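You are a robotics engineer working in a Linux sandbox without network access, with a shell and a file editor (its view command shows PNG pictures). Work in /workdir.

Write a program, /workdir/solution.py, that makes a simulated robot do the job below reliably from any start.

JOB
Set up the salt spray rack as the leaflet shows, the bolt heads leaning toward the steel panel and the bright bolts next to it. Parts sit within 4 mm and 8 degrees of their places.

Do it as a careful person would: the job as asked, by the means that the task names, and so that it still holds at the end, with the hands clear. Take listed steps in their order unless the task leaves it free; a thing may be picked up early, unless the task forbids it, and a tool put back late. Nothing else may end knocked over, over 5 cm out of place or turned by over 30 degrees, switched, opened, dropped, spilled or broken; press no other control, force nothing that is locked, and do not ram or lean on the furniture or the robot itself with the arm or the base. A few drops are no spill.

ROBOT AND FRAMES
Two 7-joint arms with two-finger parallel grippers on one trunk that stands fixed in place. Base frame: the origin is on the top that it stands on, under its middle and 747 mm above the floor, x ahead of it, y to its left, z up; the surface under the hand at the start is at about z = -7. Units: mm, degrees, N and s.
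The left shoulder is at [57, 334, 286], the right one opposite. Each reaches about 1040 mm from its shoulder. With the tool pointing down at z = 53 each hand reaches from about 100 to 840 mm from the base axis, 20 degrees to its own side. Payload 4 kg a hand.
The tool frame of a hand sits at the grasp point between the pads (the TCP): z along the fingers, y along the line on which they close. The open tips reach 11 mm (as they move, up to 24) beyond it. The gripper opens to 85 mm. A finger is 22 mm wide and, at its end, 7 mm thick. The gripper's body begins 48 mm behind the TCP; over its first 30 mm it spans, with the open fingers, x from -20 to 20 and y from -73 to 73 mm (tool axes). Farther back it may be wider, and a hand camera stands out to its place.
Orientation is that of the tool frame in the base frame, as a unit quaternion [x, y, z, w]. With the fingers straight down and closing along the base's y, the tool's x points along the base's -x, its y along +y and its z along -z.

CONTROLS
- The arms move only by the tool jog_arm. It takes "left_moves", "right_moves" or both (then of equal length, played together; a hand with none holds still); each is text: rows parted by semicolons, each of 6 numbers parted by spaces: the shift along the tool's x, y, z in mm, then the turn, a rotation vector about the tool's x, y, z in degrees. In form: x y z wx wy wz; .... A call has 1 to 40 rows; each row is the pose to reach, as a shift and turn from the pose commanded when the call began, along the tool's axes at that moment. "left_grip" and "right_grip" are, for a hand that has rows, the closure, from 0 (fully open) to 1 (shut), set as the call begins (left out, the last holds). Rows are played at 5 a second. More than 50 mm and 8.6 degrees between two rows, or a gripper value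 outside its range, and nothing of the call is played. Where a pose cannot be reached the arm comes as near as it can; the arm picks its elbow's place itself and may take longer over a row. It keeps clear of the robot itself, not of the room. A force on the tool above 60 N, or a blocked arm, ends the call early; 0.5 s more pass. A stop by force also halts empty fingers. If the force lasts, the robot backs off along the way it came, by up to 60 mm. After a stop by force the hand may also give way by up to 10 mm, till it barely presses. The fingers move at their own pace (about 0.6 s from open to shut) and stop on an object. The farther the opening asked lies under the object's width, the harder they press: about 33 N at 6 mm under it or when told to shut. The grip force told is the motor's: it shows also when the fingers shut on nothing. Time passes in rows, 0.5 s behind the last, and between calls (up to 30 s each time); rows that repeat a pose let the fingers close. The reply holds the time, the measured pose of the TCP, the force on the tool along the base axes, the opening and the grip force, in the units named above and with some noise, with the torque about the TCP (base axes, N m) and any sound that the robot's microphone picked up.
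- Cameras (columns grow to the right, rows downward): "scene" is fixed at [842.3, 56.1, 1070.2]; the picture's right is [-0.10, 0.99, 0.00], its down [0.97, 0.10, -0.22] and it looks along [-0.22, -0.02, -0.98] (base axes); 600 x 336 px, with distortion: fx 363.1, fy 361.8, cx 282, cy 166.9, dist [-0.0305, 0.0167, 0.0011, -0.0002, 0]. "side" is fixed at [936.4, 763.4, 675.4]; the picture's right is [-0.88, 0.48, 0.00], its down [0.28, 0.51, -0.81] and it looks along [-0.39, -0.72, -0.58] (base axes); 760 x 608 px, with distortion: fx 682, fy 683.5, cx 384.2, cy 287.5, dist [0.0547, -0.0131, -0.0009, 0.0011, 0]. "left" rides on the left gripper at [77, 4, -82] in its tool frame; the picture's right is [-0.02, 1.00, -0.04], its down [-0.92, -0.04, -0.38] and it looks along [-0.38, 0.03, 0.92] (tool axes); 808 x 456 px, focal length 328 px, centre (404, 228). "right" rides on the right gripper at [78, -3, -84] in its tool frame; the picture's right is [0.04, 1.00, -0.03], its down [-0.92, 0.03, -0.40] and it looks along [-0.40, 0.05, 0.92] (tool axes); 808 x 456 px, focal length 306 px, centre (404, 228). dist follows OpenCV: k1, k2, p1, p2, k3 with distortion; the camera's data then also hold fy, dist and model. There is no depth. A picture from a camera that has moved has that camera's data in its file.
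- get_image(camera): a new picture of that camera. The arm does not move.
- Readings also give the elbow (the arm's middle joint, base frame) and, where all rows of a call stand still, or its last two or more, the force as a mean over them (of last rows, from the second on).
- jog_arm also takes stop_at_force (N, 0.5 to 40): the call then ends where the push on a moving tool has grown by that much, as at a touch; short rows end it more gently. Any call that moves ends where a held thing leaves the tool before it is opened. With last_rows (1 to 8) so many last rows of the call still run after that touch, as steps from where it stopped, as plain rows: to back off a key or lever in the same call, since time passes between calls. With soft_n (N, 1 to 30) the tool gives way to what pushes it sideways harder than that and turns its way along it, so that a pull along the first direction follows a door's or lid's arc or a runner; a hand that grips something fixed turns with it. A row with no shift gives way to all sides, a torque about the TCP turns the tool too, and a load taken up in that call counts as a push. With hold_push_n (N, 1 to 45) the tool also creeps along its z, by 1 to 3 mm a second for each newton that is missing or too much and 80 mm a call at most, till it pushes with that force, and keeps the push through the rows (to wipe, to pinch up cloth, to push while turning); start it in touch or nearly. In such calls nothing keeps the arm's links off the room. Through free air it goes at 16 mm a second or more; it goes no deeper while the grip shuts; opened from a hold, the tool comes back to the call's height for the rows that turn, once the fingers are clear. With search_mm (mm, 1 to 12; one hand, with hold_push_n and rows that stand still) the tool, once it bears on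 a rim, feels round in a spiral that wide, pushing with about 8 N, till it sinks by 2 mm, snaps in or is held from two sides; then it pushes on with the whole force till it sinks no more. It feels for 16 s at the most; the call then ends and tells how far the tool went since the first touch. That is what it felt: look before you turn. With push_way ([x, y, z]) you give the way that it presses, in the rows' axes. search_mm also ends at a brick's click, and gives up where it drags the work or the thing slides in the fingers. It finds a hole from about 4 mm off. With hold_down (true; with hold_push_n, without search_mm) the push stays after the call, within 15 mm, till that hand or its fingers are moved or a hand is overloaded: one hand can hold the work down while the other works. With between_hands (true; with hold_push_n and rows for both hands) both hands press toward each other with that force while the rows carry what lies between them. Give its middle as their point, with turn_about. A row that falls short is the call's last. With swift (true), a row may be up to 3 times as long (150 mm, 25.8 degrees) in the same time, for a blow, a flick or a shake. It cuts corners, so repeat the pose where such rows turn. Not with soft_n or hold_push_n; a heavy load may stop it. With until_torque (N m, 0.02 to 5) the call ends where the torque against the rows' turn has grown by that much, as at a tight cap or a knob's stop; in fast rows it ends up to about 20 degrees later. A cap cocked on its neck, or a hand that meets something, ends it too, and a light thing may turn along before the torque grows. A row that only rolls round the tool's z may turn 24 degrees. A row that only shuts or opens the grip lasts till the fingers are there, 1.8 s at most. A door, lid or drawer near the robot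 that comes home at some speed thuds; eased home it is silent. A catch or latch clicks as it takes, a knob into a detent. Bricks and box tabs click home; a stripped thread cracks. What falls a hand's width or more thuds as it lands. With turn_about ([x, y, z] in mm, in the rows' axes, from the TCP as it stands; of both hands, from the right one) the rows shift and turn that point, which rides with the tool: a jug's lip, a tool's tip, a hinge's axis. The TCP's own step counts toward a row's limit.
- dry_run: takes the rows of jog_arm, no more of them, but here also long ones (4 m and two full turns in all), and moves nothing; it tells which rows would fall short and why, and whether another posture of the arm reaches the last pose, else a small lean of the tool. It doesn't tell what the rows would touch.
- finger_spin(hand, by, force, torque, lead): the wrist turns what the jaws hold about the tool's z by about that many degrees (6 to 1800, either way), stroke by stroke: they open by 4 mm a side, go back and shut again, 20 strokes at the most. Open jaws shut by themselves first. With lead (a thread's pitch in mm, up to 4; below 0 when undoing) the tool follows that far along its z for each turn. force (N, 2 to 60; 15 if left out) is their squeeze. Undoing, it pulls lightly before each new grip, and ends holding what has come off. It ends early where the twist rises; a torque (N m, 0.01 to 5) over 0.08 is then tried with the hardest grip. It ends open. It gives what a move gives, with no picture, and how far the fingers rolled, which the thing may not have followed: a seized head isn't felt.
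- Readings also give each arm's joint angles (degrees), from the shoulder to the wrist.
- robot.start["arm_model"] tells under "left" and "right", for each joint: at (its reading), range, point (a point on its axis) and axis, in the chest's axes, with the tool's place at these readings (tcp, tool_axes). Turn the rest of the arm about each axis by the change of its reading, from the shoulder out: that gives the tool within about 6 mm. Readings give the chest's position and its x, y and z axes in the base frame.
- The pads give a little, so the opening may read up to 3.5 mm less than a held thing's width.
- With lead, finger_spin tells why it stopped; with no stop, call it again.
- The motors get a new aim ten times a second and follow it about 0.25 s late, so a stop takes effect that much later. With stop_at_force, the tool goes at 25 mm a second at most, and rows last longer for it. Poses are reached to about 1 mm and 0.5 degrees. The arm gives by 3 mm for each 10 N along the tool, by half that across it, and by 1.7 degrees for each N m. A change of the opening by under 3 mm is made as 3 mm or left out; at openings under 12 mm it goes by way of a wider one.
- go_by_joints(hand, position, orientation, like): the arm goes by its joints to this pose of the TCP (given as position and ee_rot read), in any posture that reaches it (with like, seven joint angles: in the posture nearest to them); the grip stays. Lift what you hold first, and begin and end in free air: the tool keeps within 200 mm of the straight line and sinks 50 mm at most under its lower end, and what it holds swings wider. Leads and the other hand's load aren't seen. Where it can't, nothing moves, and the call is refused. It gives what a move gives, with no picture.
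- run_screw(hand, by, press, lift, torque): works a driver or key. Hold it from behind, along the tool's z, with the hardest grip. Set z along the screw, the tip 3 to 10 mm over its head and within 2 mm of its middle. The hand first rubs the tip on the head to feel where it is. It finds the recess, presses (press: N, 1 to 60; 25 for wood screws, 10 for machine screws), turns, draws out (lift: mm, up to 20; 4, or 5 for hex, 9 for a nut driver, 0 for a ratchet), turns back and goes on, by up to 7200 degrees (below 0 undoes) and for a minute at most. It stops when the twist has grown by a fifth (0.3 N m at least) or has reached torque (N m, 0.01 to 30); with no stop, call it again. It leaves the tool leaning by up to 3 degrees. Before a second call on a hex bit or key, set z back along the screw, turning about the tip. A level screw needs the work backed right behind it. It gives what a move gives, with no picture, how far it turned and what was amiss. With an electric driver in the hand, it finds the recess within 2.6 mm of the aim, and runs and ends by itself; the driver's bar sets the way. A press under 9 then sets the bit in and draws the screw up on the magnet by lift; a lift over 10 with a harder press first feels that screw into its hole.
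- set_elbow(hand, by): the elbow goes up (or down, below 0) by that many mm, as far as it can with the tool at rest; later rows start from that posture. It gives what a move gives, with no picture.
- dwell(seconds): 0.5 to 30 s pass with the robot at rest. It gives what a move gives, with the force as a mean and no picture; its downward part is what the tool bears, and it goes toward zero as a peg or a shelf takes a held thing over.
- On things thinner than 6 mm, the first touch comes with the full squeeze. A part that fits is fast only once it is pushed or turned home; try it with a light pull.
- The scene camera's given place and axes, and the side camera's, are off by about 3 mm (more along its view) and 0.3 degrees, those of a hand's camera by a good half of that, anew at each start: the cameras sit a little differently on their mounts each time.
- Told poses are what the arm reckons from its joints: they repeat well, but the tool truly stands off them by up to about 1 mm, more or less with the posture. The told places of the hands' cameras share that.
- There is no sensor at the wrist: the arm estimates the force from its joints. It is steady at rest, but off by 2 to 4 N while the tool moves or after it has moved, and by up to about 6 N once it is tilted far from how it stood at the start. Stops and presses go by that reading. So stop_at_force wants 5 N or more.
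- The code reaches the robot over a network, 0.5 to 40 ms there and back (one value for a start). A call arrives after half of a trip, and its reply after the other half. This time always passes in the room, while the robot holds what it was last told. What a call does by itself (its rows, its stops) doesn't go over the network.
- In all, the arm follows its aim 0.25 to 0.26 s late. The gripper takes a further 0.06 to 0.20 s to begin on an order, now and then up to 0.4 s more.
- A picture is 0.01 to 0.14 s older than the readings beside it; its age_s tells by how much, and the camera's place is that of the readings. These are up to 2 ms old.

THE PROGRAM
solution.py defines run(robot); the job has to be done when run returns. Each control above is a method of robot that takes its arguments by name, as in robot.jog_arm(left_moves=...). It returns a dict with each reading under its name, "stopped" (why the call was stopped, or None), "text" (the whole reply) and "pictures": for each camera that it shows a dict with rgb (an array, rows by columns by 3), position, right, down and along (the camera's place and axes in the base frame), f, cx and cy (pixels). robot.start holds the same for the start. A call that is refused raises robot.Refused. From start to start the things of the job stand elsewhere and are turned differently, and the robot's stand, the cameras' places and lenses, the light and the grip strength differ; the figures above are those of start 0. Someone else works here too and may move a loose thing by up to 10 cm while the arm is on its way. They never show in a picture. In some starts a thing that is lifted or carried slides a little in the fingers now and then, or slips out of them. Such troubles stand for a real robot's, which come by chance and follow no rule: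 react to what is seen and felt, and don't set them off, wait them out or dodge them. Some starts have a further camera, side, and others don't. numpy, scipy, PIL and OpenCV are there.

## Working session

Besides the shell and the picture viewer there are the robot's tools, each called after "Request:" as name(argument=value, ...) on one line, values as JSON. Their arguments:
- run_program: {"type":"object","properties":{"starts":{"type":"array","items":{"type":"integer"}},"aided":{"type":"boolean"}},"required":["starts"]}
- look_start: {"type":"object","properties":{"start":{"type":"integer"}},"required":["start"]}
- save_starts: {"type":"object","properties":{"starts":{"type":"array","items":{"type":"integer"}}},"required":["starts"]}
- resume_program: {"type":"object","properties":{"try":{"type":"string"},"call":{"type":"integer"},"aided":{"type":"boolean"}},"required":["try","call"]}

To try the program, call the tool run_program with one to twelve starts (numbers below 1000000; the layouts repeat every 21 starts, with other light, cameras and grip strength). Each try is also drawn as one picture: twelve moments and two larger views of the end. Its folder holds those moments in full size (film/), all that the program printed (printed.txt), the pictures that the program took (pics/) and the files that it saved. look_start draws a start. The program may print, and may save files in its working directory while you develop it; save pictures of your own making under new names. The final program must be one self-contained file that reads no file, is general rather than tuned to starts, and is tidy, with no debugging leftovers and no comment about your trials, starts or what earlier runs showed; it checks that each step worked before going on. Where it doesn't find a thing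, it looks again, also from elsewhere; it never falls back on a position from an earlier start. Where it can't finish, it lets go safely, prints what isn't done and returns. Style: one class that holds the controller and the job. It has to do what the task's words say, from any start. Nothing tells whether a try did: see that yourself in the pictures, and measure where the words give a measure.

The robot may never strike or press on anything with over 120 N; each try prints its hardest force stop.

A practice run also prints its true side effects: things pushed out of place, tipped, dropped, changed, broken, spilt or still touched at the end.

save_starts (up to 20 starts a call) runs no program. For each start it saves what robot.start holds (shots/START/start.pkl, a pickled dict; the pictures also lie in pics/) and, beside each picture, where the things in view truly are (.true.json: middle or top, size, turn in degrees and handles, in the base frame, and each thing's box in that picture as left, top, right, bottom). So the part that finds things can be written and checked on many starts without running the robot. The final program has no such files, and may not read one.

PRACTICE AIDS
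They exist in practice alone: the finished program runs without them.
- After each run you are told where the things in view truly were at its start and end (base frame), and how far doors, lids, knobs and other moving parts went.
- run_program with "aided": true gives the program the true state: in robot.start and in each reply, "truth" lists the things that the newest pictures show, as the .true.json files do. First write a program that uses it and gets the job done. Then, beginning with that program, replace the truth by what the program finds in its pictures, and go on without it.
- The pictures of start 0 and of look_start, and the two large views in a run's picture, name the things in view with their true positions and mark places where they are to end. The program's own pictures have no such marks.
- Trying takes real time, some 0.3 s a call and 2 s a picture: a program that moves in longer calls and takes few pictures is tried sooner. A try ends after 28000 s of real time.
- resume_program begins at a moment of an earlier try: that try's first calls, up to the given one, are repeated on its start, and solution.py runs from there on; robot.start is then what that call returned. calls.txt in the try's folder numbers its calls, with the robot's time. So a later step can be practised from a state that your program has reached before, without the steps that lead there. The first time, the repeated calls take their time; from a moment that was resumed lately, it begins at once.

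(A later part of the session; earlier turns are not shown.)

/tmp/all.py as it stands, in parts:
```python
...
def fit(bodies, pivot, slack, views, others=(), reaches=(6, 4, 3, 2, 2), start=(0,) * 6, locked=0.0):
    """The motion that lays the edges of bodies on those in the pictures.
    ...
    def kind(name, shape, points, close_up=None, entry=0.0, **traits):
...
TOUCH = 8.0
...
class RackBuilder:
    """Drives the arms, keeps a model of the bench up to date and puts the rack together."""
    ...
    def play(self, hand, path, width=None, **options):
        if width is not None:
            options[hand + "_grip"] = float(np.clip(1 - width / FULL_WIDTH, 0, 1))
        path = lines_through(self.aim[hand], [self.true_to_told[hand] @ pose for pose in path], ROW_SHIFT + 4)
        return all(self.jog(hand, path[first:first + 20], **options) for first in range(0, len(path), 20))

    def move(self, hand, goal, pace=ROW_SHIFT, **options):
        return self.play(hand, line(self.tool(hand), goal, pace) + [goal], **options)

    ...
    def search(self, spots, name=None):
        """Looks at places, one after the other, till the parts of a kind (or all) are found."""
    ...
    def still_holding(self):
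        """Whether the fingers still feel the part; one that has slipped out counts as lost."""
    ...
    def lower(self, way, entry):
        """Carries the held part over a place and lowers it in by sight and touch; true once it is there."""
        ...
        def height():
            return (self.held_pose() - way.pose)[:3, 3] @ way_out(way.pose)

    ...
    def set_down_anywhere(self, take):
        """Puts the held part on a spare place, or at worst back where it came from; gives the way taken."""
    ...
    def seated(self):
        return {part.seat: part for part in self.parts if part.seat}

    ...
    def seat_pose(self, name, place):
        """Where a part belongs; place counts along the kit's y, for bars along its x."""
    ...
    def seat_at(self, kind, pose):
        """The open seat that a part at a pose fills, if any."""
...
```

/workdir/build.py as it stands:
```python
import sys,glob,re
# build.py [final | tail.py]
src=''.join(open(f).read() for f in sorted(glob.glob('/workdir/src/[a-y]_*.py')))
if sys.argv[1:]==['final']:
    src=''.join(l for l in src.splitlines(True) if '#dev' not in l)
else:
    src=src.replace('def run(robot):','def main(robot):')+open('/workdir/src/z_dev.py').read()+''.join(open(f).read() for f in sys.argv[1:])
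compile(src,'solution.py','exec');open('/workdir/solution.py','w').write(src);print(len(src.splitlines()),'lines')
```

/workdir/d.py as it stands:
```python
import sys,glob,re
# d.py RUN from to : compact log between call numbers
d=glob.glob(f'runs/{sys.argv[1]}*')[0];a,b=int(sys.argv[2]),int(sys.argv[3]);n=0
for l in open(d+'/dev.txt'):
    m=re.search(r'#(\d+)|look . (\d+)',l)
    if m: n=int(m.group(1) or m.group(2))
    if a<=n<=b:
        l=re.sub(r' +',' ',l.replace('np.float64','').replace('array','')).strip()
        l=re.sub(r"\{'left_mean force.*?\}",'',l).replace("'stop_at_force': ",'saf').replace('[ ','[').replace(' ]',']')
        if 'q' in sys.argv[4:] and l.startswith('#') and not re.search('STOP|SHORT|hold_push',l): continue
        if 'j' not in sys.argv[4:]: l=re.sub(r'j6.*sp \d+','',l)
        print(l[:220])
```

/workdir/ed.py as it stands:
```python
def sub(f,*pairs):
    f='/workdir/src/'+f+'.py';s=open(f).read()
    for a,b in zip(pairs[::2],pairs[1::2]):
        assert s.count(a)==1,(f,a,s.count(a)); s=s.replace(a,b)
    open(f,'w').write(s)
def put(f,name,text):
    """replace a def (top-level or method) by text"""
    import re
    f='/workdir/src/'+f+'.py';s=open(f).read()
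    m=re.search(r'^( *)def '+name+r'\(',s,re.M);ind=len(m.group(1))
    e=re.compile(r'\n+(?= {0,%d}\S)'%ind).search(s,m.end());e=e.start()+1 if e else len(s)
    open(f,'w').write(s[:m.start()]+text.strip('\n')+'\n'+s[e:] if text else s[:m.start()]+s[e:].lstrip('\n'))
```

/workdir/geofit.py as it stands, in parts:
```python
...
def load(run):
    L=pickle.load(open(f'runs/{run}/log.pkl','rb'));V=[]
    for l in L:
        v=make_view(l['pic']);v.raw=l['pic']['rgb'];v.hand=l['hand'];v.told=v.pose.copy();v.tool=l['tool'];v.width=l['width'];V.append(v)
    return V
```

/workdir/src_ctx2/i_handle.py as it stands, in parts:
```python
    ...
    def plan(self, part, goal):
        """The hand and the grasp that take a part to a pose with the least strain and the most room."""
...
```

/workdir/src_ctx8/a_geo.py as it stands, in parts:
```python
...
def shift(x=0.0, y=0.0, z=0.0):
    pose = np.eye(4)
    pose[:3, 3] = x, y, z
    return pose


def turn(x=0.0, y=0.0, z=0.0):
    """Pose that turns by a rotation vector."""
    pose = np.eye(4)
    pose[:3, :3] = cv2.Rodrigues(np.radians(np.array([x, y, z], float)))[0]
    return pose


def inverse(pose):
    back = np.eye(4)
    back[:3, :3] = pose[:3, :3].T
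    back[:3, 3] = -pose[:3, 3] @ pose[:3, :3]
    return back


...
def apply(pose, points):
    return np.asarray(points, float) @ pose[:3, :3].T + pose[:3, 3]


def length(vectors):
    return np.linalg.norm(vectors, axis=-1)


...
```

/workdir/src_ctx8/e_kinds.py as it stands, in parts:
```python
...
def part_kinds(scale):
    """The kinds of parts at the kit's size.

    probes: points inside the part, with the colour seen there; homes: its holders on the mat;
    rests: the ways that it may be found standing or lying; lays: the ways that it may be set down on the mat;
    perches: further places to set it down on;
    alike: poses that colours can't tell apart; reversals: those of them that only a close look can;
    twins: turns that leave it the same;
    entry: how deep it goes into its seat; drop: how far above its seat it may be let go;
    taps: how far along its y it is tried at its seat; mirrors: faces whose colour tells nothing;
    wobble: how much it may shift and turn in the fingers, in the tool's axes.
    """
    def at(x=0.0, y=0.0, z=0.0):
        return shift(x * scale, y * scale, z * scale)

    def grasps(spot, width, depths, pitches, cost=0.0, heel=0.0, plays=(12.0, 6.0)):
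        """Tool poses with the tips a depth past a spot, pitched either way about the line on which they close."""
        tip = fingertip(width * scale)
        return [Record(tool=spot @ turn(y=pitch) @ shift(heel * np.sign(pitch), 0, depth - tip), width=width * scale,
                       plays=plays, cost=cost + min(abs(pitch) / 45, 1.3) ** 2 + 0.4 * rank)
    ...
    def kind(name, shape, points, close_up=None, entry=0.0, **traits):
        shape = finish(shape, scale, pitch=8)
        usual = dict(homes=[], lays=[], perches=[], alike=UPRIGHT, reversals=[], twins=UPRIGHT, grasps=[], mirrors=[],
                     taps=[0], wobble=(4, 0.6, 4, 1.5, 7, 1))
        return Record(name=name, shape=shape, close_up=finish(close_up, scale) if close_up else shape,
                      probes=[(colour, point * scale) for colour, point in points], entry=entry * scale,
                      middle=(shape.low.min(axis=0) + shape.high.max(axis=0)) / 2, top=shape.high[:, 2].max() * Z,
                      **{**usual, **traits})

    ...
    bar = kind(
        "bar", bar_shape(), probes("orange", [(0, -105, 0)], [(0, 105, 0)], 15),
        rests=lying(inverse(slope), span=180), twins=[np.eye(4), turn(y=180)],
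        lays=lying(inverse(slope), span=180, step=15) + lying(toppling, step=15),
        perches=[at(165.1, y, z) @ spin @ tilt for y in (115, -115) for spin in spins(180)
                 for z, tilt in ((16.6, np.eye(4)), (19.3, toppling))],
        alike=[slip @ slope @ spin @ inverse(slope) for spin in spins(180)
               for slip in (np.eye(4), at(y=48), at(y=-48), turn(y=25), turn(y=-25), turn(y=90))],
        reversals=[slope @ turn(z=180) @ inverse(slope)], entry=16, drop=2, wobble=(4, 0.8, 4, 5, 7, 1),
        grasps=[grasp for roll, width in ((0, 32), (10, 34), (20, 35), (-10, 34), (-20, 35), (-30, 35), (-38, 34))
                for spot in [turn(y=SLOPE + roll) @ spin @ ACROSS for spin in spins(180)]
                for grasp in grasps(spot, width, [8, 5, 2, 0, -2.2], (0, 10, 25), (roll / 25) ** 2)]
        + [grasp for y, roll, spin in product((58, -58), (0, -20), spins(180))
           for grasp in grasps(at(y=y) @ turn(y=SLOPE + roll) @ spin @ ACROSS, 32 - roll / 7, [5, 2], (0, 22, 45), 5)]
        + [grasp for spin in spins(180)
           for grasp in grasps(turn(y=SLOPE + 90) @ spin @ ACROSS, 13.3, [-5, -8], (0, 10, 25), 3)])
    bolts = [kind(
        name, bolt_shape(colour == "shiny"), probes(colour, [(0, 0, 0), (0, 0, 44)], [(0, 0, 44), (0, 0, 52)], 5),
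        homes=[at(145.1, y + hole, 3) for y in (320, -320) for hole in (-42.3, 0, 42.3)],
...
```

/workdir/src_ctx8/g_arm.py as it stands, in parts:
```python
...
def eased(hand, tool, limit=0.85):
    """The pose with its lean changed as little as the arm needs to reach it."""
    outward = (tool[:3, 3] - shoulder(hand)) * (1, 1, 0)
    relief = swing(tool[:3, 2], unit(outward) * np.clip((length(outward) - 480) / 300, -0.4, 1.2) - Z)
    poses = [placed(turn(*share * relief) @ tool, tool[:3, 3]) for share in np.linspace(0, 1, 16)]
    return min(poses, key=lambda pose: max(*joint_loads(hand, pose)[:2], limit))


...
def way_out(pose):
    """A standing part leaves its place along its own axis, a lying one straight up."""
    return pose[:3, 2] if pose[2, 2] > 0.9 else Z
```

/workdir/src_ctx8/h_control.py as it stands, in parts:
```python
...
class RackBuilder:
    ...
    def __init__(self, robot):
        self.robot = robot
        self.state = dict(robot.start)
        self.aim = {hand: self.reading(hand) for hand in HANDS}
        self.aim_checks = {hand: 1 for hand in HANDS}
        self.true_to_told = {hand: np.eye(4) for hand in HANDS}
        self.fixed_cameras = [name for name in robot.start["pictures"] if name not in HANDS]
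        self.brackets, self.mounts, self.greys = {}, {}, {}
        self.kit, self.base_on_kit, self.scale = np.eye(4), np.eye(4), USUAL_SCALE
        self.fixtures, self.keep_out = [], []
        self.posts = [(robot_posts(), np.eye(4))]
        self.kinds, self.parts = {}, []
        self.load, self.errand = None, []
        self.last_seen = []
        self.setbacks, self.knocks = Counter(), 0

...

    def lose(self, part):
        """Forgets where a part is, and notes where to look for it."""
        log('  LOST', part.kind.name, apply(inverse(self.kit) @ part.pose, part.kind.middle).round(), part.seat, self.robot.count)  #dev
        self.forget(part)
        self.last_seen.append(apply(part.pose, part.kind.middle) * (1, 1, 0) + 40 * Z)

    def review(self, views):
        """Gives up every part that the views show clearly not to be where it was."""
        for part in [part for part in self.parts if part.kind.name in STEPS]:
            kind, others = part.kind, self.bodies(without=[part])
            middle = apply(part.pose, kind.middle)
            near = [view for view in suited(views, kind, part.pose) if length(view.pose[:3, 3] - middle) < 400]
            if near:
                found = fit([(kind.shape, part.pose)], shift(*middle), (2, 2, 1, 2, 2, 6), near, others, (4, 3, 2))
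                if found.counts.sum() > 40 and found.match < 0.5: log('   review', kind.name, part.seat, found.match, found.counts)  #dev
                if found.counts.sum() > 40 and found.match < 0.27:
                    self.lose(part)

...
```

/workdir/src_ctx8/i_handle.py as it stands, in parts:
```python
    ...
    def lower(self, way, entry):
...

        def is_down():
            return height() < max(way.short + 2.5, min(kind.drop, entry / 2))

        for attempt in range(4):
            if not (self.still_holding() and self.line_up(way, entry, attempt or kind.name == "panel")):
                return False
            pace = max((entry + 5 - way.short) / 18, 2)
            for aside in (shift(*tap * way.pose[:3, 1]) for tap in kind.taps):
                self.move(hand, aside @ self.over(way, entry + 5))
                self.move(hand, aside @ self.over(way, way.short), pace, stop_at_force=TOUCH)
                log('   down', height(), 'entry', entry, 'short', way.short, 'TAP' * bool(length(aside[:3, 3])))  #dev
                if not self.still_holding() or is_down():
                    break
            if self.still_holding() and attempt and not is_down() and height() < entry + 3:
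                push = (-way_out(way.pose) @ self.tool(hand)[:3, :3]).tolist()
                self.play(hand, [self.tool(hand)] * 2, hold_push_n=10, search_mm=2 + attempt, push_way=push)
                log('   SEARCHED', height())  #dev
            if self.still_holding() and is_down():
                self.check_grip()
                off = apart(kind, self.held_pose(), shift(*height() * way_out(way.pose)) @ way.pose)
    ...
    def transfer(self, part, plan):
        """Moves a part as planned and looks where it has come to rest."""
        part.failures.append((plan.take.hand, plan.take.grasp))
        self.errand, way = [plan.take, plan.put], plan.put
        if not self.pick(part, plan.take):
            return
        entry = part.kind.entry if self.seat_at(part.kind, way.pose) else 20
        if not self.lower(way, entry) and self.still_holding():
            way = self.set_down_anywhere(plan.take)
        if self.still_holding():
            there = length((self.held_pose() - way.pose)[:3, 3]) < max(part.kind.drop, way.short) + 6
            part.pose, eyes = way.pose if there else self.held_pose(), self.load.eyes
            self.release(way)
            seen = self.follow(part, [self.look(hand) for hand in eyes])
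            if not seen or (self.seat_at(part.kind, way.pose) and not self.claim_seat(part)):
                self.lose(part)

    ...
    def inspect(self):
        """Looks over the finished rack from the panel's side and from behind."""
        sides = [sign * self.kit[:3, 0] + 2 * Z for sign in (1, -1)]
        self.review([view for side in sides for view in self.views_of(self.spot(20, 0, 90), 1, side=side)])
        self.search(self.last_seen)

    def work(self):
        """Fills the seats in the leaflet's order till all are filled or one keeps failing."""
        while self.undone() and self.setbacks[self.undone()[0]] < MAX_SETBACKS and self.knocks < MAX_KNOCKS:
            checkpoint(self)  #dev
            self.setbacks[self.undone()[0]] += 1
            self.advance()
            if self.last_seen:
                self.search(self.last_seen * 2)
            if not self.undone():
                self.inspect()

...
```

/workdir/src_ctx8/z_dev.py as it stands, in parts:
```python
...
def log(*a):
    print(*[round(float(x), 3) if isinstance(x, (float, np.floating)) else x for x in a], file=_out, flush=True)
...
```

```bash
cd /workdir && cat > e1.py <<'E'
from ed import *
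put('i_handle','over','''
    def over(self, way, height, aside=0.0, dip=0.0):
        """The tool's pose that has the held part over a place, shifted along its y and with that end dipped."""
        pose = way.pose @ shift(y=aside) @ turn(x=-dip * np.sign(way.pose[2, 2]))
        return eased(way.hand, shift(*height * way_out(way.pose)) @ pose @ inverse(self.load.grip), 1.05)
''')
sub('i_handle','''            for aside in (shift(*tap * way.pose[:3, 1]) for tap in kind.taps):
                self.move(hand, aside @ self.over(way, entry + 5))
                self.move(hand, aside @ self.over(way, way.short), pace, stop_at_force=TOUCH)
                log('   down', height(), 'entry', entry, 'short', way.short, 'TAP' * bool(length(aside[:3, 3])))  #dev
''','''            for tap in kind.taps:
                lead_in = [self.over(way, entry + rise, tap + aside, dip) for rise, aside, dip in kind.lead_in]
                self.play(hand, np.repeat(lead_in, 2, axis=0))
                self.move(hand, self.over(way, way.short, tap), pace, stop_at_force=TOUCH)
                log('   down', height(), 'entry', entry, 'short', way.short, 'TAP' * bool(tap))  #dev
''',
'''        if not self.lower(way, entry) and self.still_holding():
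            way = self.set_down_anywhere(plan.take)
''','''        if not self.lower(way, entry) and self.still_holding():
            self.doubt(way.pose[:3, 3])
            way = self.set_down_anywhere(plan.take)
''',
'self.search(self.last_seen)','self.search(self.doubtful_spots)',
'''            if self.last_seen:
                self.search(self.last_seen * 2)''','''            if self.doubtful_spots:
                self.search(self.doubtful_spots * 2)''')
sub('h_control','''        self.last_seen = []
        self.setbacks''','''        self.doubtful_spots = []
        self.setbacks''',
'''                break
        self.last_seen = []''','''                break
        self.doubtful_spots = []''',
'''    def lose(self, part):''','''    def doubt(self, point):
        """Notes a place where things may not be as the model has them, to be looked at before going on."""
        self.doubtful_spots.append(point * (1, 1, 0) + 40 * Z)

    def lose(self, part):''',
'self.last_seen.append(apply(part.pose, part.kind.middle) * (1, 1, 0) + 40 * Z)','self.doubt(apply(part.pose, part.kind.middle))',
'''                found = fit([(kind.shape, part.pose)], shift(*middle), (2, 2, 1, 2, 2, 6), near, others, (4, 3, 2))
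                if found.counts.sum() > 40 and found.match < 0.5: log('   review', kind.name, part.seat, found.match, found.counts)  #dev
                if found.counts.sum() > 40 and found.match < 0.27:
''','''                found = fit([(kind.shape, part.pose)], shift(*middle), [2] * 5 + [6], near, others, (7, 5, 3, 2, 2))
                unseated = part.seat and length(apply(found.pose, kind.top) - apply(part.pose, kind.top)) > 5
                if found.counts.sum() > 40 and (found.match < 0.5 or unseated): log('   review', kind.name, part.seat, found.match, found.counts, found.step, unseated)  #dev
                if found.counts.sum() > 40 and (found.match < 0.27 or unseated):
''')
sub('e_kinds','''    taps: how far along its y it is tried at its seat; mirrors: faces whose colour tells nothing;
    wobble: how much it may shift and turn in the fingers, in the tool's axes.''','''    taps: how far along its y it is tried at its seat; mirrors: faces whose colour tells nothing;
    lead_in: its rises, shifts along y and dips at the seat's mouth (a bar's shoulders go in one after the other);
    wobble: how much it may shift and turn in the fingers, in the tool's axes.''',
'taps=[0], wobble=(4, 0.6','taps=[0], lead_in=[(5, 0, 0)], wobble=(4, 0.6',
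'''entry=16, drop=2, wobble=(4, 0.8, 4, 5, 7, 1),
''','''entry=16, drop=2, wobble=(4, 0.8, 4, 5, 7, 1),
        lead_in=[(12, -1.5, 3), (5, -1.5, 3), (5, 1.5, 3), (1, 1.5, 0), (1, 0, 0)],
''')
E
python3 e1.py; grep -n "last_seen" src/*.py x_*.py | cut -c1-120; grep -A8 "^def lines_through\|^def line(" src/a_geo.py src/g_arm.py | cut -d- -f2- | head -24; cat x_stop.py
```

```text
src/g_arm.py:def line(start, goal, pace=ROW_SHIFT):
    """Poses along a straight move."""
    step = to_step(inverse(start) @ goal)
    count = int(max(length(step[:3]) / pace, length(step[3:]) / ROW_TURN)) + 1
    return [start @ to_pose(step * k / count) for k in range(1, count + 1)]


src/g_arm.py:def lines_through(start, poses, pace=ROW_SHIFT):
    return [pose for a, b in zip([start] + poses, poses) for pose in line(a, b, pace)]


def sweep(hand, start, goal, roll):
    """Poses along a move that swings round the shoulder and turns the wrist, now at roll, the way that it can go."""
    (lean0, yaw0), (lean1, yaw1) = lean_and_yaw(start), lean_and_yaw(goal)
    ends = [complex(*(pose[:2, 3] - shoulder(hand)[:2])) for pose in (start, goal)]
    bearing = np.angle(ends[1] / ends[0])

_jog = RackBuilder.jog
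def _limited(self, *a, **k):
    if self.robot.count > 150 or len(self.seated()) > 3: raise RuntimeError('enough')
    return _jog(self, *a, **k)
RackBuilder.jog = _limited
```

```bash
cd /workdir && cat > x_bar.py <<'E'

_over = RackBuilder.over
def _off(self, way, *a):
    seat = self.load.part.kind.name == 'bar' and self.seat_at(self.load.part.kind, way.pose)
    return shift(*(ERR * seat[1] if seat else 0) * self.kit[:3, 1]) @ _over(self, way, *a)
RackBuilder.over = _off
_advance = RackBuilder.advance
def _adv(self):
    if len(self.seated()) > 3: raise RuntimeError('enough')
    _advance(self)
RackBuilder.advance = _adv
ERR = 1.3
E
python3 resume.py 027_start87 77 x_bar.py
```

```text
2061 lines
```

Request:
resume_program(try="027_start87", call=77, aided=true)

```text
start 87: the program ran to its end; ended at 242 s after 40 calls; force stops 0; side effects: none; picture: runs/028_start87/film.png
truly, at the start (base frame, mm): notched side plate middle [456.0, -118.0, 48.0], turned 92.0 degrees; sloping specimen bar middle [628.0, -16.0, 20.0], turned -85.0 degrees; bright specimen bolt middle [582.0, -256.0, 29.0], turned -7.0 degrees; bright specimen bolt middle [607.0, 403.0, 29.0], turned 11.0 degrees; bright specimen bolt middle [569.0, -159.0, 29.0], turned -175.0 degrees; fog measuring tube middle [534.0, -173.0, 51.0], turned 78.0 degrees; fog funnel middle [415.0, -241.0, 54.0], turned -90.0 degrees; notched side plate middle [444.0, 292.0, 48.0], turned 92.0 degrees; sloping specimen bar middle [598.0, 208.0, 18.0], turned -79.0 degrees; black specimen bolt middle [585.0, 356.0, 32.0], turned -67.0 degrees; black specimen bolt middle [667.0, 388.0, 21.0], turned -129.0 degrees; black specimen bolt middle [602.0, -214.0, 32.0], turned 123.0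 degrees; fog measuring tube middle [375.0, 464.0, 51.0], turned 168.0 degrees; fog funnel middle [441.0, 523.0, 47.0], turned -170.0 degrees; steel reference panel middle [541.0, 285.0, 46.0], turned 92.0 degrees; salt spray rack leaflet middle [198.0, 45.0, 129.0], turned 103.0 degrees
truly, at the end (base frame, mm): notched side plate middle [458.0, 6.0, 49.0], turned 92.0 degrees; sloping specimen bar middle [484.0, 89.0, 83.0], turned 92.0 degrees; bright specimen bolt middle [582.0, -256.0, 29.0], turned -7.0 degrees; bright specimen bolt middle [607.0, 403.0, 29.0], turned 11.0 degrees; bright specimen bolt middle [569.0, -159.0, 29.0], turned -175.0 degrees; fog measuring tube middle [534.0, -173.0, 51.0], turned 78.0 degrees; fog funnel middle [415.0, -241.0, 54.0], turned -90.0 degrees; notched side plate middle [453.0, 168.0, 49.0], turned 92.0 degrees; sloping specimen bar middle [427.0, 85.0, 83.0], turned 92.0 degrees; black specimen bolt middle [585.0, 356.0, 32.0], turned -67.0 degrees; black specimen bolt middle [667.0, 388.0, 21.0], turned -129.0 degrees; black specimen bolt middle [602.0, -214.0, 32.0], turned 123.0 degrees; fog measuring tube middle [375.0, 464.0, 51.0], turned 168.0 degrees; fog funnel middle [441.0, 523.0, 47.0], turned -170.0 degrees; steel reference panel middle [541.0, 285.0, 46.0], turned 92.0 degrees; spray rack base middle [473.0, 87.0, 23.0], turned 92.0 degrees
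Traceback (most recent call last):
  File "solution.py", line 2031, in run
    try: main(tape)
         ~~~~^^^^^^
  File "solution.py", line 2045, in main
    go_on(b)
    ~~~~~^^^
  File "solution.py", line 2047, in go_on
    b.work()
    ~~~~~~^^
  File "solution.py", line 1963, in work
    self.advance()
    ~~~~~~~~~~~~^^
  File "solution.py", line 2058, in _adv
    if len(self.seated()) > 3: raise RuntimeError('enough')
                               ^^^^^^^^^^^^^^^^^^^^^^^^^^^^
RuntimeError: enough
```

```bash
cd /workdir && grep -B2 -A4 "  down" runs/028_start87/dev.txt | sed 's/  */ /g; s/j6.*sp [0-9]*//' | cut -c1-150; grep SEATED runs/028_start87/dev.txt
cat > x_rec.py <<'E'

ERR = -1.5
_go = go_on
def go_on(b):
    b.doubt(b.seat_pose('bar', -1)[:3, 3]); b.search(b.doubtful_spots * 2); _go(b)
E
python3 resume.py 027_start87 144 x_bar.py x_rec.py
```

```text
 #15 l n10 d [0.1 0.7 5.6] miss [ 0.5 -0.3 -0.1 0.1 -0.2 0.3] F [1.3, 2.0, -1.6] w 32.5  
 #16 l n10 d [-0.1 2.8 16.1] miss [-0. 0. -0.2 0.2 -0.1 0.1] F [1.4, 2.6, -0.8] w 32.5  {'stop_at_force': 8.0} 
 down 0.249 entry 15.277 short 0.0 
 look l 17 [ 0.1 1.2 -0.4] [95] [132.]
 grip [0.03 0.11 0.3 0.08 0.03 0.08] 0.786 [163.] 
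 placed 0.419 1.203
 #18 l n3 d [-0. -0. 0.] miss [-0. 0. -0.2 0.2 -0.1 0.1] F [1.6, 2.4, -0.7] w 44.7  
--
 #35 l n10 d [-0.1 0.9 5.8] miss [ 0.3 0.3 0.4 -0.2 0. -0.1] F [0.3, 0.9, -2.4] w 32.5  
 #36 l n10 d [-0. 2.8 16. ] miss [-0.4 0.5 -0.6 -0.3 0.1 -0.1] F [1.9, 1.2, 1.1] w 32.5  {'stop_at_force': 8.0} 
 down 0.477 entry 15.277 short 0.0 
 look l 37 [ 0.3 0.9 -0.5] [156] [185.]
 grip [ 0.34 0.08 0.32 -0.05 0.16 -0.03] 0.852 [150.] 
 placed 0.116 1.428
 #38 l n3 d [0. 0. 0.] miss [ 0.1 0.5 0.3 0.2 0.1 -0.1] F [2.2, 1.0, -0.4] w 44.7  
  SEATED ('bar', -1) [-0.69 -0.72 -0.62] 2.8 20
  SEATED ('bar', 1) [-0.23  1.47  0.11] 1.6 40
2066 lines
```

Request:
resume_program(try="027_start87", call=144, aided=true)

```text
start 87: the program ran to its end; ended at 444 s after 86 calls; force stops 0; side effects: none; picture: runs/029_start87/film.png
truly, at the start (base frame, mm): notched side plate middle [456.0, -118.0, 48.0], turned 92.0 degrees; sloping specimen bar middle [628.0, -16.0, 20.0], turned -85.0 degrees; bright specimen bolt middle [582.0, -256.0, 29.0], turned -7.0 degrees; bright specimen bolt middle [607.0, 403.0, 29.0], turned 11.0 degrees; bright specimen bolt middle [569.0, -159.0, 29.0], turned -175.0 degrees; fog measuring tube middle [534.0, -173.0, 51.0], turned 78.0 degrees; fog funnel middle [415.0, -241.0, 54.0], turned -90.0 degrees; notched side plate middle [444.0, 292.0, 48.0], turned 92.0 degrees; sloping specimen bar middle [598.0, 208.0, 18.0], turned -79.0 degrees; black specimen bolt middle [585.0, 356.0, 32.0], turned -67.0 degrees; black specimen bolt middle [667.0, 388.0, 21.0], turned -129.0 degrees; black specimen bolt middle [602.0, -214.0, 32.0], turned 123.0 degrees; fog measuring tube middle [375.0, 464.0, 51.0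], turned 168.0 degrees; fog funnel middle [441.0, 523.0, 47.0], turned -170.0 degrees; steel reference panel middle [541.0, 285.0, 46.0], turned 92.0 degrees; salt spray rack leaflet middle [198.0, 45.0, 129.0], turned 103.0 degrees
truly, at the end (base frame, mm): notched side plate middle [458.0, 6.0, 49.0], turned 92.0 degrees; sloping specimen bar middle [427.0, 87.0, 83.0], turned 92.0 degrees; bright specimen bolt middle [582.0, -256.0, 29.0], turned -7.0 degrees; bright specimen bolt middle [607.0, 403.0, 29.0], turned 11.0 degrees; bright specimen bolt middle [569.0, -159.0, 29.0], turned -175.0 degrees; fog measuring tube middle [534.0, -173.0, 51.0], turned 78.0 degrees; fog funnel middle [415.0, -240.0, 54.0], turned -90.0 degrees; notched side plate middle [453.0, 168.0, 49.0], turned 92.0 degrees; sloping specimen bar middle [484.0, 87.0, 83.0], turned 92.0 degrees; black specimen bolt middle [585.0, 356.0, 32.0], turned -67.0 degrees; black specimen bolt middle [667.0, 388.0, 21.0], turned -129.0 degrees; black specimen bolt middle [602.0, -214.0, 32.0], turned 123.0 degrees; fog measuring tube middle [375.0, 464.0, 51.0], turned 168.0 degrees; fog funnel middle [441.0, 523.0, 47.0], turned -170.0 degrees; steel reference panel middle [541.0, 285.0, 46.0], turned 92.0 degrees; spray rack base middle [473.0, 88.0, 23.0], turned 92.0 degrees
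le "solution.py", line 2045, in main
    go_on(b)
    ~~~~~^^^
  File "solution.py", line 2066, in go_on
    b.doubt(b.seat_pose('bar', -1)[:3, 3]); b.search(b.doubtful_spots * 2); _go(b)
                                                                            ~~~^^^
  File "solution.py", line 2047, in go_on
    b.work()
    ~~~~~~^^
  File "solution.py", line 1963, in work
    self.advance()
    ~~~~~~~~~~~~^^
  File "solution.py", line 2058, in _adv
    if len(self.seated()) > 3: raise RuntimeError('enough')
                               ^^^^^^^^^^^^^^^^^^^^^^^^^^^^
RuntimeError: enough
```

```bash
cd /workdir && grep -v "^      \|  grip \|follow" runs/029_start87/dev.txt | sed 's/  */ /g' | cut -c1-150 | head -32; grep -B1 "  down" runs/029_start87/dev.txt | sed 's/  */ /g; s/j6.*sp [0-9]*//' | cut -c1-130 | grep "#"
```

```text
 REPOSE left 38.666 [-0.11 0.11 -0.21 -0.18 -0.23 0.12] [-24.4, 37.0, -18.6, 101.1, 9.2, 47.8, 136.6] 6.127
 review plate ('plate', 1) 0.706 [231. 243.] [ 1.07 0.48 6.66 0.63 -7.78 0.11] True
 LOST plate [ 0. 81. 46.] ('plate', 1) 5
 cand plate [ 1. 82. 52.] tilt 8 0.694 672.0 0 0.643 True
 missing {}
 confirm plate 1.117 0.804 [218. 165.] 0.75 tilt 7.65
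 missing {}
== plate 1 11 ('right', 'costs', array([0., 0., 0.]), 'short', 0, 'lean', [8, 0])
 REPOSE left 31.276 [ 0.19 -0.02 -0.21 0.11 -0.05 0.01] [-34.8, 36.2, -15.7, 121.5, -48.3, 45.0, 119.1] 4.583
 kit? [ 0.99 -1.41 0.85 -0.06 0.07 0.05] 0.855 0.828
 gripped 11.458 11.6
 down -0.582 entry 13.368 short 0.0 
 base? [ 0.58 0.07 0.07 -0.02 0.03 -0.13] 0.873 0.374
 kit? [ 1.11 -1.56 0.68 -0.03 0.05 0.09] 0.805 0.782
 KIT MOVED [ 1.11 -1.56 0.68 -0.03 0.05 0.09]
 placed -0.744 0.596
 SEATED ('plate', 1) [ 0.33 0.39 -0.44] 0.1 32
== bar -1 32 ('left', 'costs', array([0.16, 0.3 , 0.03]), 'short', 0, 'lean', [11, 10])
 gripped 32.464 32.5
 kit? [ 0.65 2.33 -0.19 -0.01 0.02 -0.26] 0.756 0.772
 kit? [ 0.3 2.69 0.23 0.02 0.03 -0.27] 0.721 0.737
 down 1.101 entry 15.277 short 0.0 
 placed 0.88 2.279
 kit? [ 0.31 2.53 0.27 0.01 0.04 -0.22] 0.816 0.787
 KIT MOVED [ 0.31 2.53 0.27 0.01 0.04 -0.22]
 SEATED ('bar', -1) [-0.62 1.05 -0.67] 2.3 54
== bar 1 54 ('left', 'costs', array([1.01, 0.92, 0. ]), 'short', 0, 'lean', [14, 14])
 kit? [-0.69 -0.33 -0.11 0.01 -0.06 0.22] 0.858 0.808
 KIT MOVED [-0.69 -0.33 -0.11 0.01 -0.06 0.22]
== bar 1 61 ('left', 'costs', array([1.41, 0.63, 0. ]), 'short', 0, 'lean', [14, 14])
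 gripped 32.464 31.9
 base? [ 0.6 0.34 -0.31 0. 0.01 -0.17] 0.774 0.597
 #28 r n11 d [ 0.2 0.1 18.4] miss [0.2 0.1 0.6 0.1 0.1 0.1] F [-0.6, -0.9, -1.2] w 11.6  {'stop_at_force': 8.0} 
 #50 l n10 d [-0. 2.7 16. ] miss [ 0.2 -0.3 -1.1 -0.3 0.1 -0.1] F [2.5, -0.1, 2.5] w 32.5  {'stop_at_force': 8.0} 
 #80 l n10 d [ 2.8 -1.4 15.9] miss [-0.3 -0.3 -0.8 0.1 0.2 0.1] F [1.0, 1.3, 0.6] w 31.9  {'stop_at_force': 8.0} 
```

```bash
cd /workdir && python3 d.py 029_start87 52 66 | cut -c1-200
```

```text
#52 l n3 d [-0. -0. 0.] miss [0.2 -0.1 0.2 -0.1 -0. -0.1] F [2.8, 1.2, 0.7] w 44.4 
#53 l n6 d [-0. -0. -60.] miss [0.7 0.2 -0.3 -0.1 -0. -0.1] F [0.1, 0.2, -3.1] w 44.4 
kit? [0.31 2.53 0.27 0.01 0.04 -0.22] 0.816 0.787
KIT MOVED [0.31 2.53 0.27 0.01 0.04 -0.22]
look l 54 [-0. 0. -0.3] [289] [348.]
follow bar [-0.2 1. -0.66 -0.16 -2.26 0.37] 0.859 [226] [258.] 1
SEATED ('bar', -1) [-0.62 1.05 -0.67] 2.3 54
== bar 1 54 ('left', 'costs', ([1.01, 0.92, 0.]), 'short', 0, 'lean', [14, 14])
#55 l n12 d [303.2 87.1 42.7] miss [0.9 0.3 1.2 0.1 -0.2 0.1] F [0.0, 1.3, -1.4] w 44.4 
kit? [-0.69 -0.33 -0.11 0.01 -0.06 0.22] 0.858 0.808
KIT MOVED [-0.69 -0.33 -0.11 0.01 -0.06 0.22]
look l 56 [-0.1 -0.1 0.] [502] [582.]
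follow bar [0.38 0.26 -0.34 -0.07 -0.15 -0.07] 0.711 [202] [279.] 1
#57 l n3 d [-1.1 -1.2 40.7] miss [0.2 -0. 0.7 0.2 -0.1 0.2] F [1.4, 0.4, -1.8] w 44.4 
look l 58 [-0.3 -0.1 -0.1] [342] [416.]
follow bar [-0.06 -0.01 -0.58 -0.2 -0.25 -0.01] 0.667 [203 172] [279. 278.] 1
#59 l n1 d [-0.3 -0.2 5.1] miss [0.1 0.8 0.4 0.3 -0. 0.1] F [1.2, 0.4, -1.1] w 44.4 
#60 l n6 d [-0. -0.1 24.9] miss [0.3 -0.2 -3.9 -0.3 0.1 0.2] F [0.0, 0.2, -0.6] w 44.4  {saf10.0} STOP stopped in row 6 (left hand): the force on the tool changed by as much as was asked; the commande
#61 l n4 d [-0. 0. -30.] miss [-0.4 0.2 -0. -0. 0. 0.] F [0.4, 0.6, -3.2] w 44.4 
== bar 1 61 ('left', 'costs', ([1.41, 0.63, 0.]), 'short', 0, 'lean', [14, 14])
#62 l n5 d [0. 0.5 -38.1] miss [-0.2 0.1 0.2 -0. -0. 0.2] F [0.3, 0.9, -3.3] w 44.4 
look l 63 [0.2 -0.1 0.] [504] [595.]
follow bar [-0.02 0.01 -0.35 -0.05 -0.12 0.] 0.68 [193] [279.] 1
#64 l n3 d [0.6 0.1 39.8] miss [0.1 -0.3 0. -0.2 -0.1 0.2] F [-0.7, 0.8, -2.1] w 44.4 
look l 65 [-0. 0.1 -0.] [362] [435.]
follow bar [-0.06 -0.01 -0.62 -0.17 -0.2 -0.01] 0.653 [192 175] [279. 278.] 1
#66 l n1 d [-0.3 0.2 5.3] miss [0.3 0.4 -0.2 -0.1 -0. 0.2] F [0.3, 1.3, -1.2] w 44.4 
```

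```bash
cd /workdir && python3 build.py final && awk 'length>120' solution.py | wc -l; python3 -m pyflakes solution.py 2>&1 | head; grep -n "#" solution.py | grep -v "# -----" | cut -c1-150; grep -n "log(\|open(\|pickle\|print(\|truth\|checkpoint\|\.count" solution.py | cut -c1-140; sed -n 1,25p solution.py
```

```text
1963 lines
0
python3.13: No module named pyflakes
93:# A shape has convex solids (corner points), edges (point, direction) and rounds (point on the
94:# axis, axis, radius, slope), whose outline depends on where they are seen from.
245:# Kit frame: origin on the mat between the slots, x toward the panel's holder, y along the bars.
894:    # A single camera can hardly tell a slide along its line of sight.
1091:        # Rows count from the commanded pose, which the readings give only on average and in free air.
1539:            # The hand that the panel faces should stay free: only that one can see how the panel is held.
1565:            # Over the base the points are raised, so that it doesn't count as an obstacle.
1744:        # A small difference is more likely the picture's error than the fingers'.
412:    red, green, blue = np.moveaxis(np.log(rgb + 4), -1, 0)
550:        return found.match * (found.counts[0] > 100) - 0.015 * min(length(found.step[:2]), 8)
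609:        red, green, blue = np.moveaxis(np.log(view.rgb + 8), 2, 0)
862:        found.quality = found.hits.sum() / (found.counts.sum() + 2 * covered + 25)
883:    light = np.median(np.log(sample(view.rgb, project(view, apply(face, scale * chords))) + 4).mean(axis=2), axis=1)
1223:        doubtful = found.counts.sum() > 150 and (found.match < 0.68 or length(found.step[:3]) > SLIDE)
1290:        if min(mat.counts[0], unmoved.counts[0]) > 100 and unmoved.match < 0.6 < mat.match:
1444:        if found.hits[-1] < FAIR_MATCH * found.counts[-1] or found.match < FAIR_MATCH or colour < 0.5:
1470:                if found.counts.sum() > 40 and (found.match < 0.27 or unseated):
1959:            print("Not in the rack:", ", ".join(name for name, _ in self.undone()))
"""Builds the salt spray rack with two arms, guided by the hand cameras and by touch."""
from collections import Counter
from functools import lru_cache
from itertools import product
from types import SimpleNamespace as Record

import cv2
import numpy as np
from scipy.spatial import ConvexHull
from scipy.spatial.transform import Rotation

HANDS = ("left", "right")
SIDE = {"left": 1.0, "right": -1.0}
OTHER = {"left": "right", "right": "left"}
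X, Y, Z = np.eye(3)


def altered(record, **changes):
    return Record(**{**vars(record), **changes})


# ---------------------------------------------------------------- poses (4 x 4, mm, degrees)

def shift(x=0.0, y=0.0, z=0.0):
    pose = np.eye(4)
```

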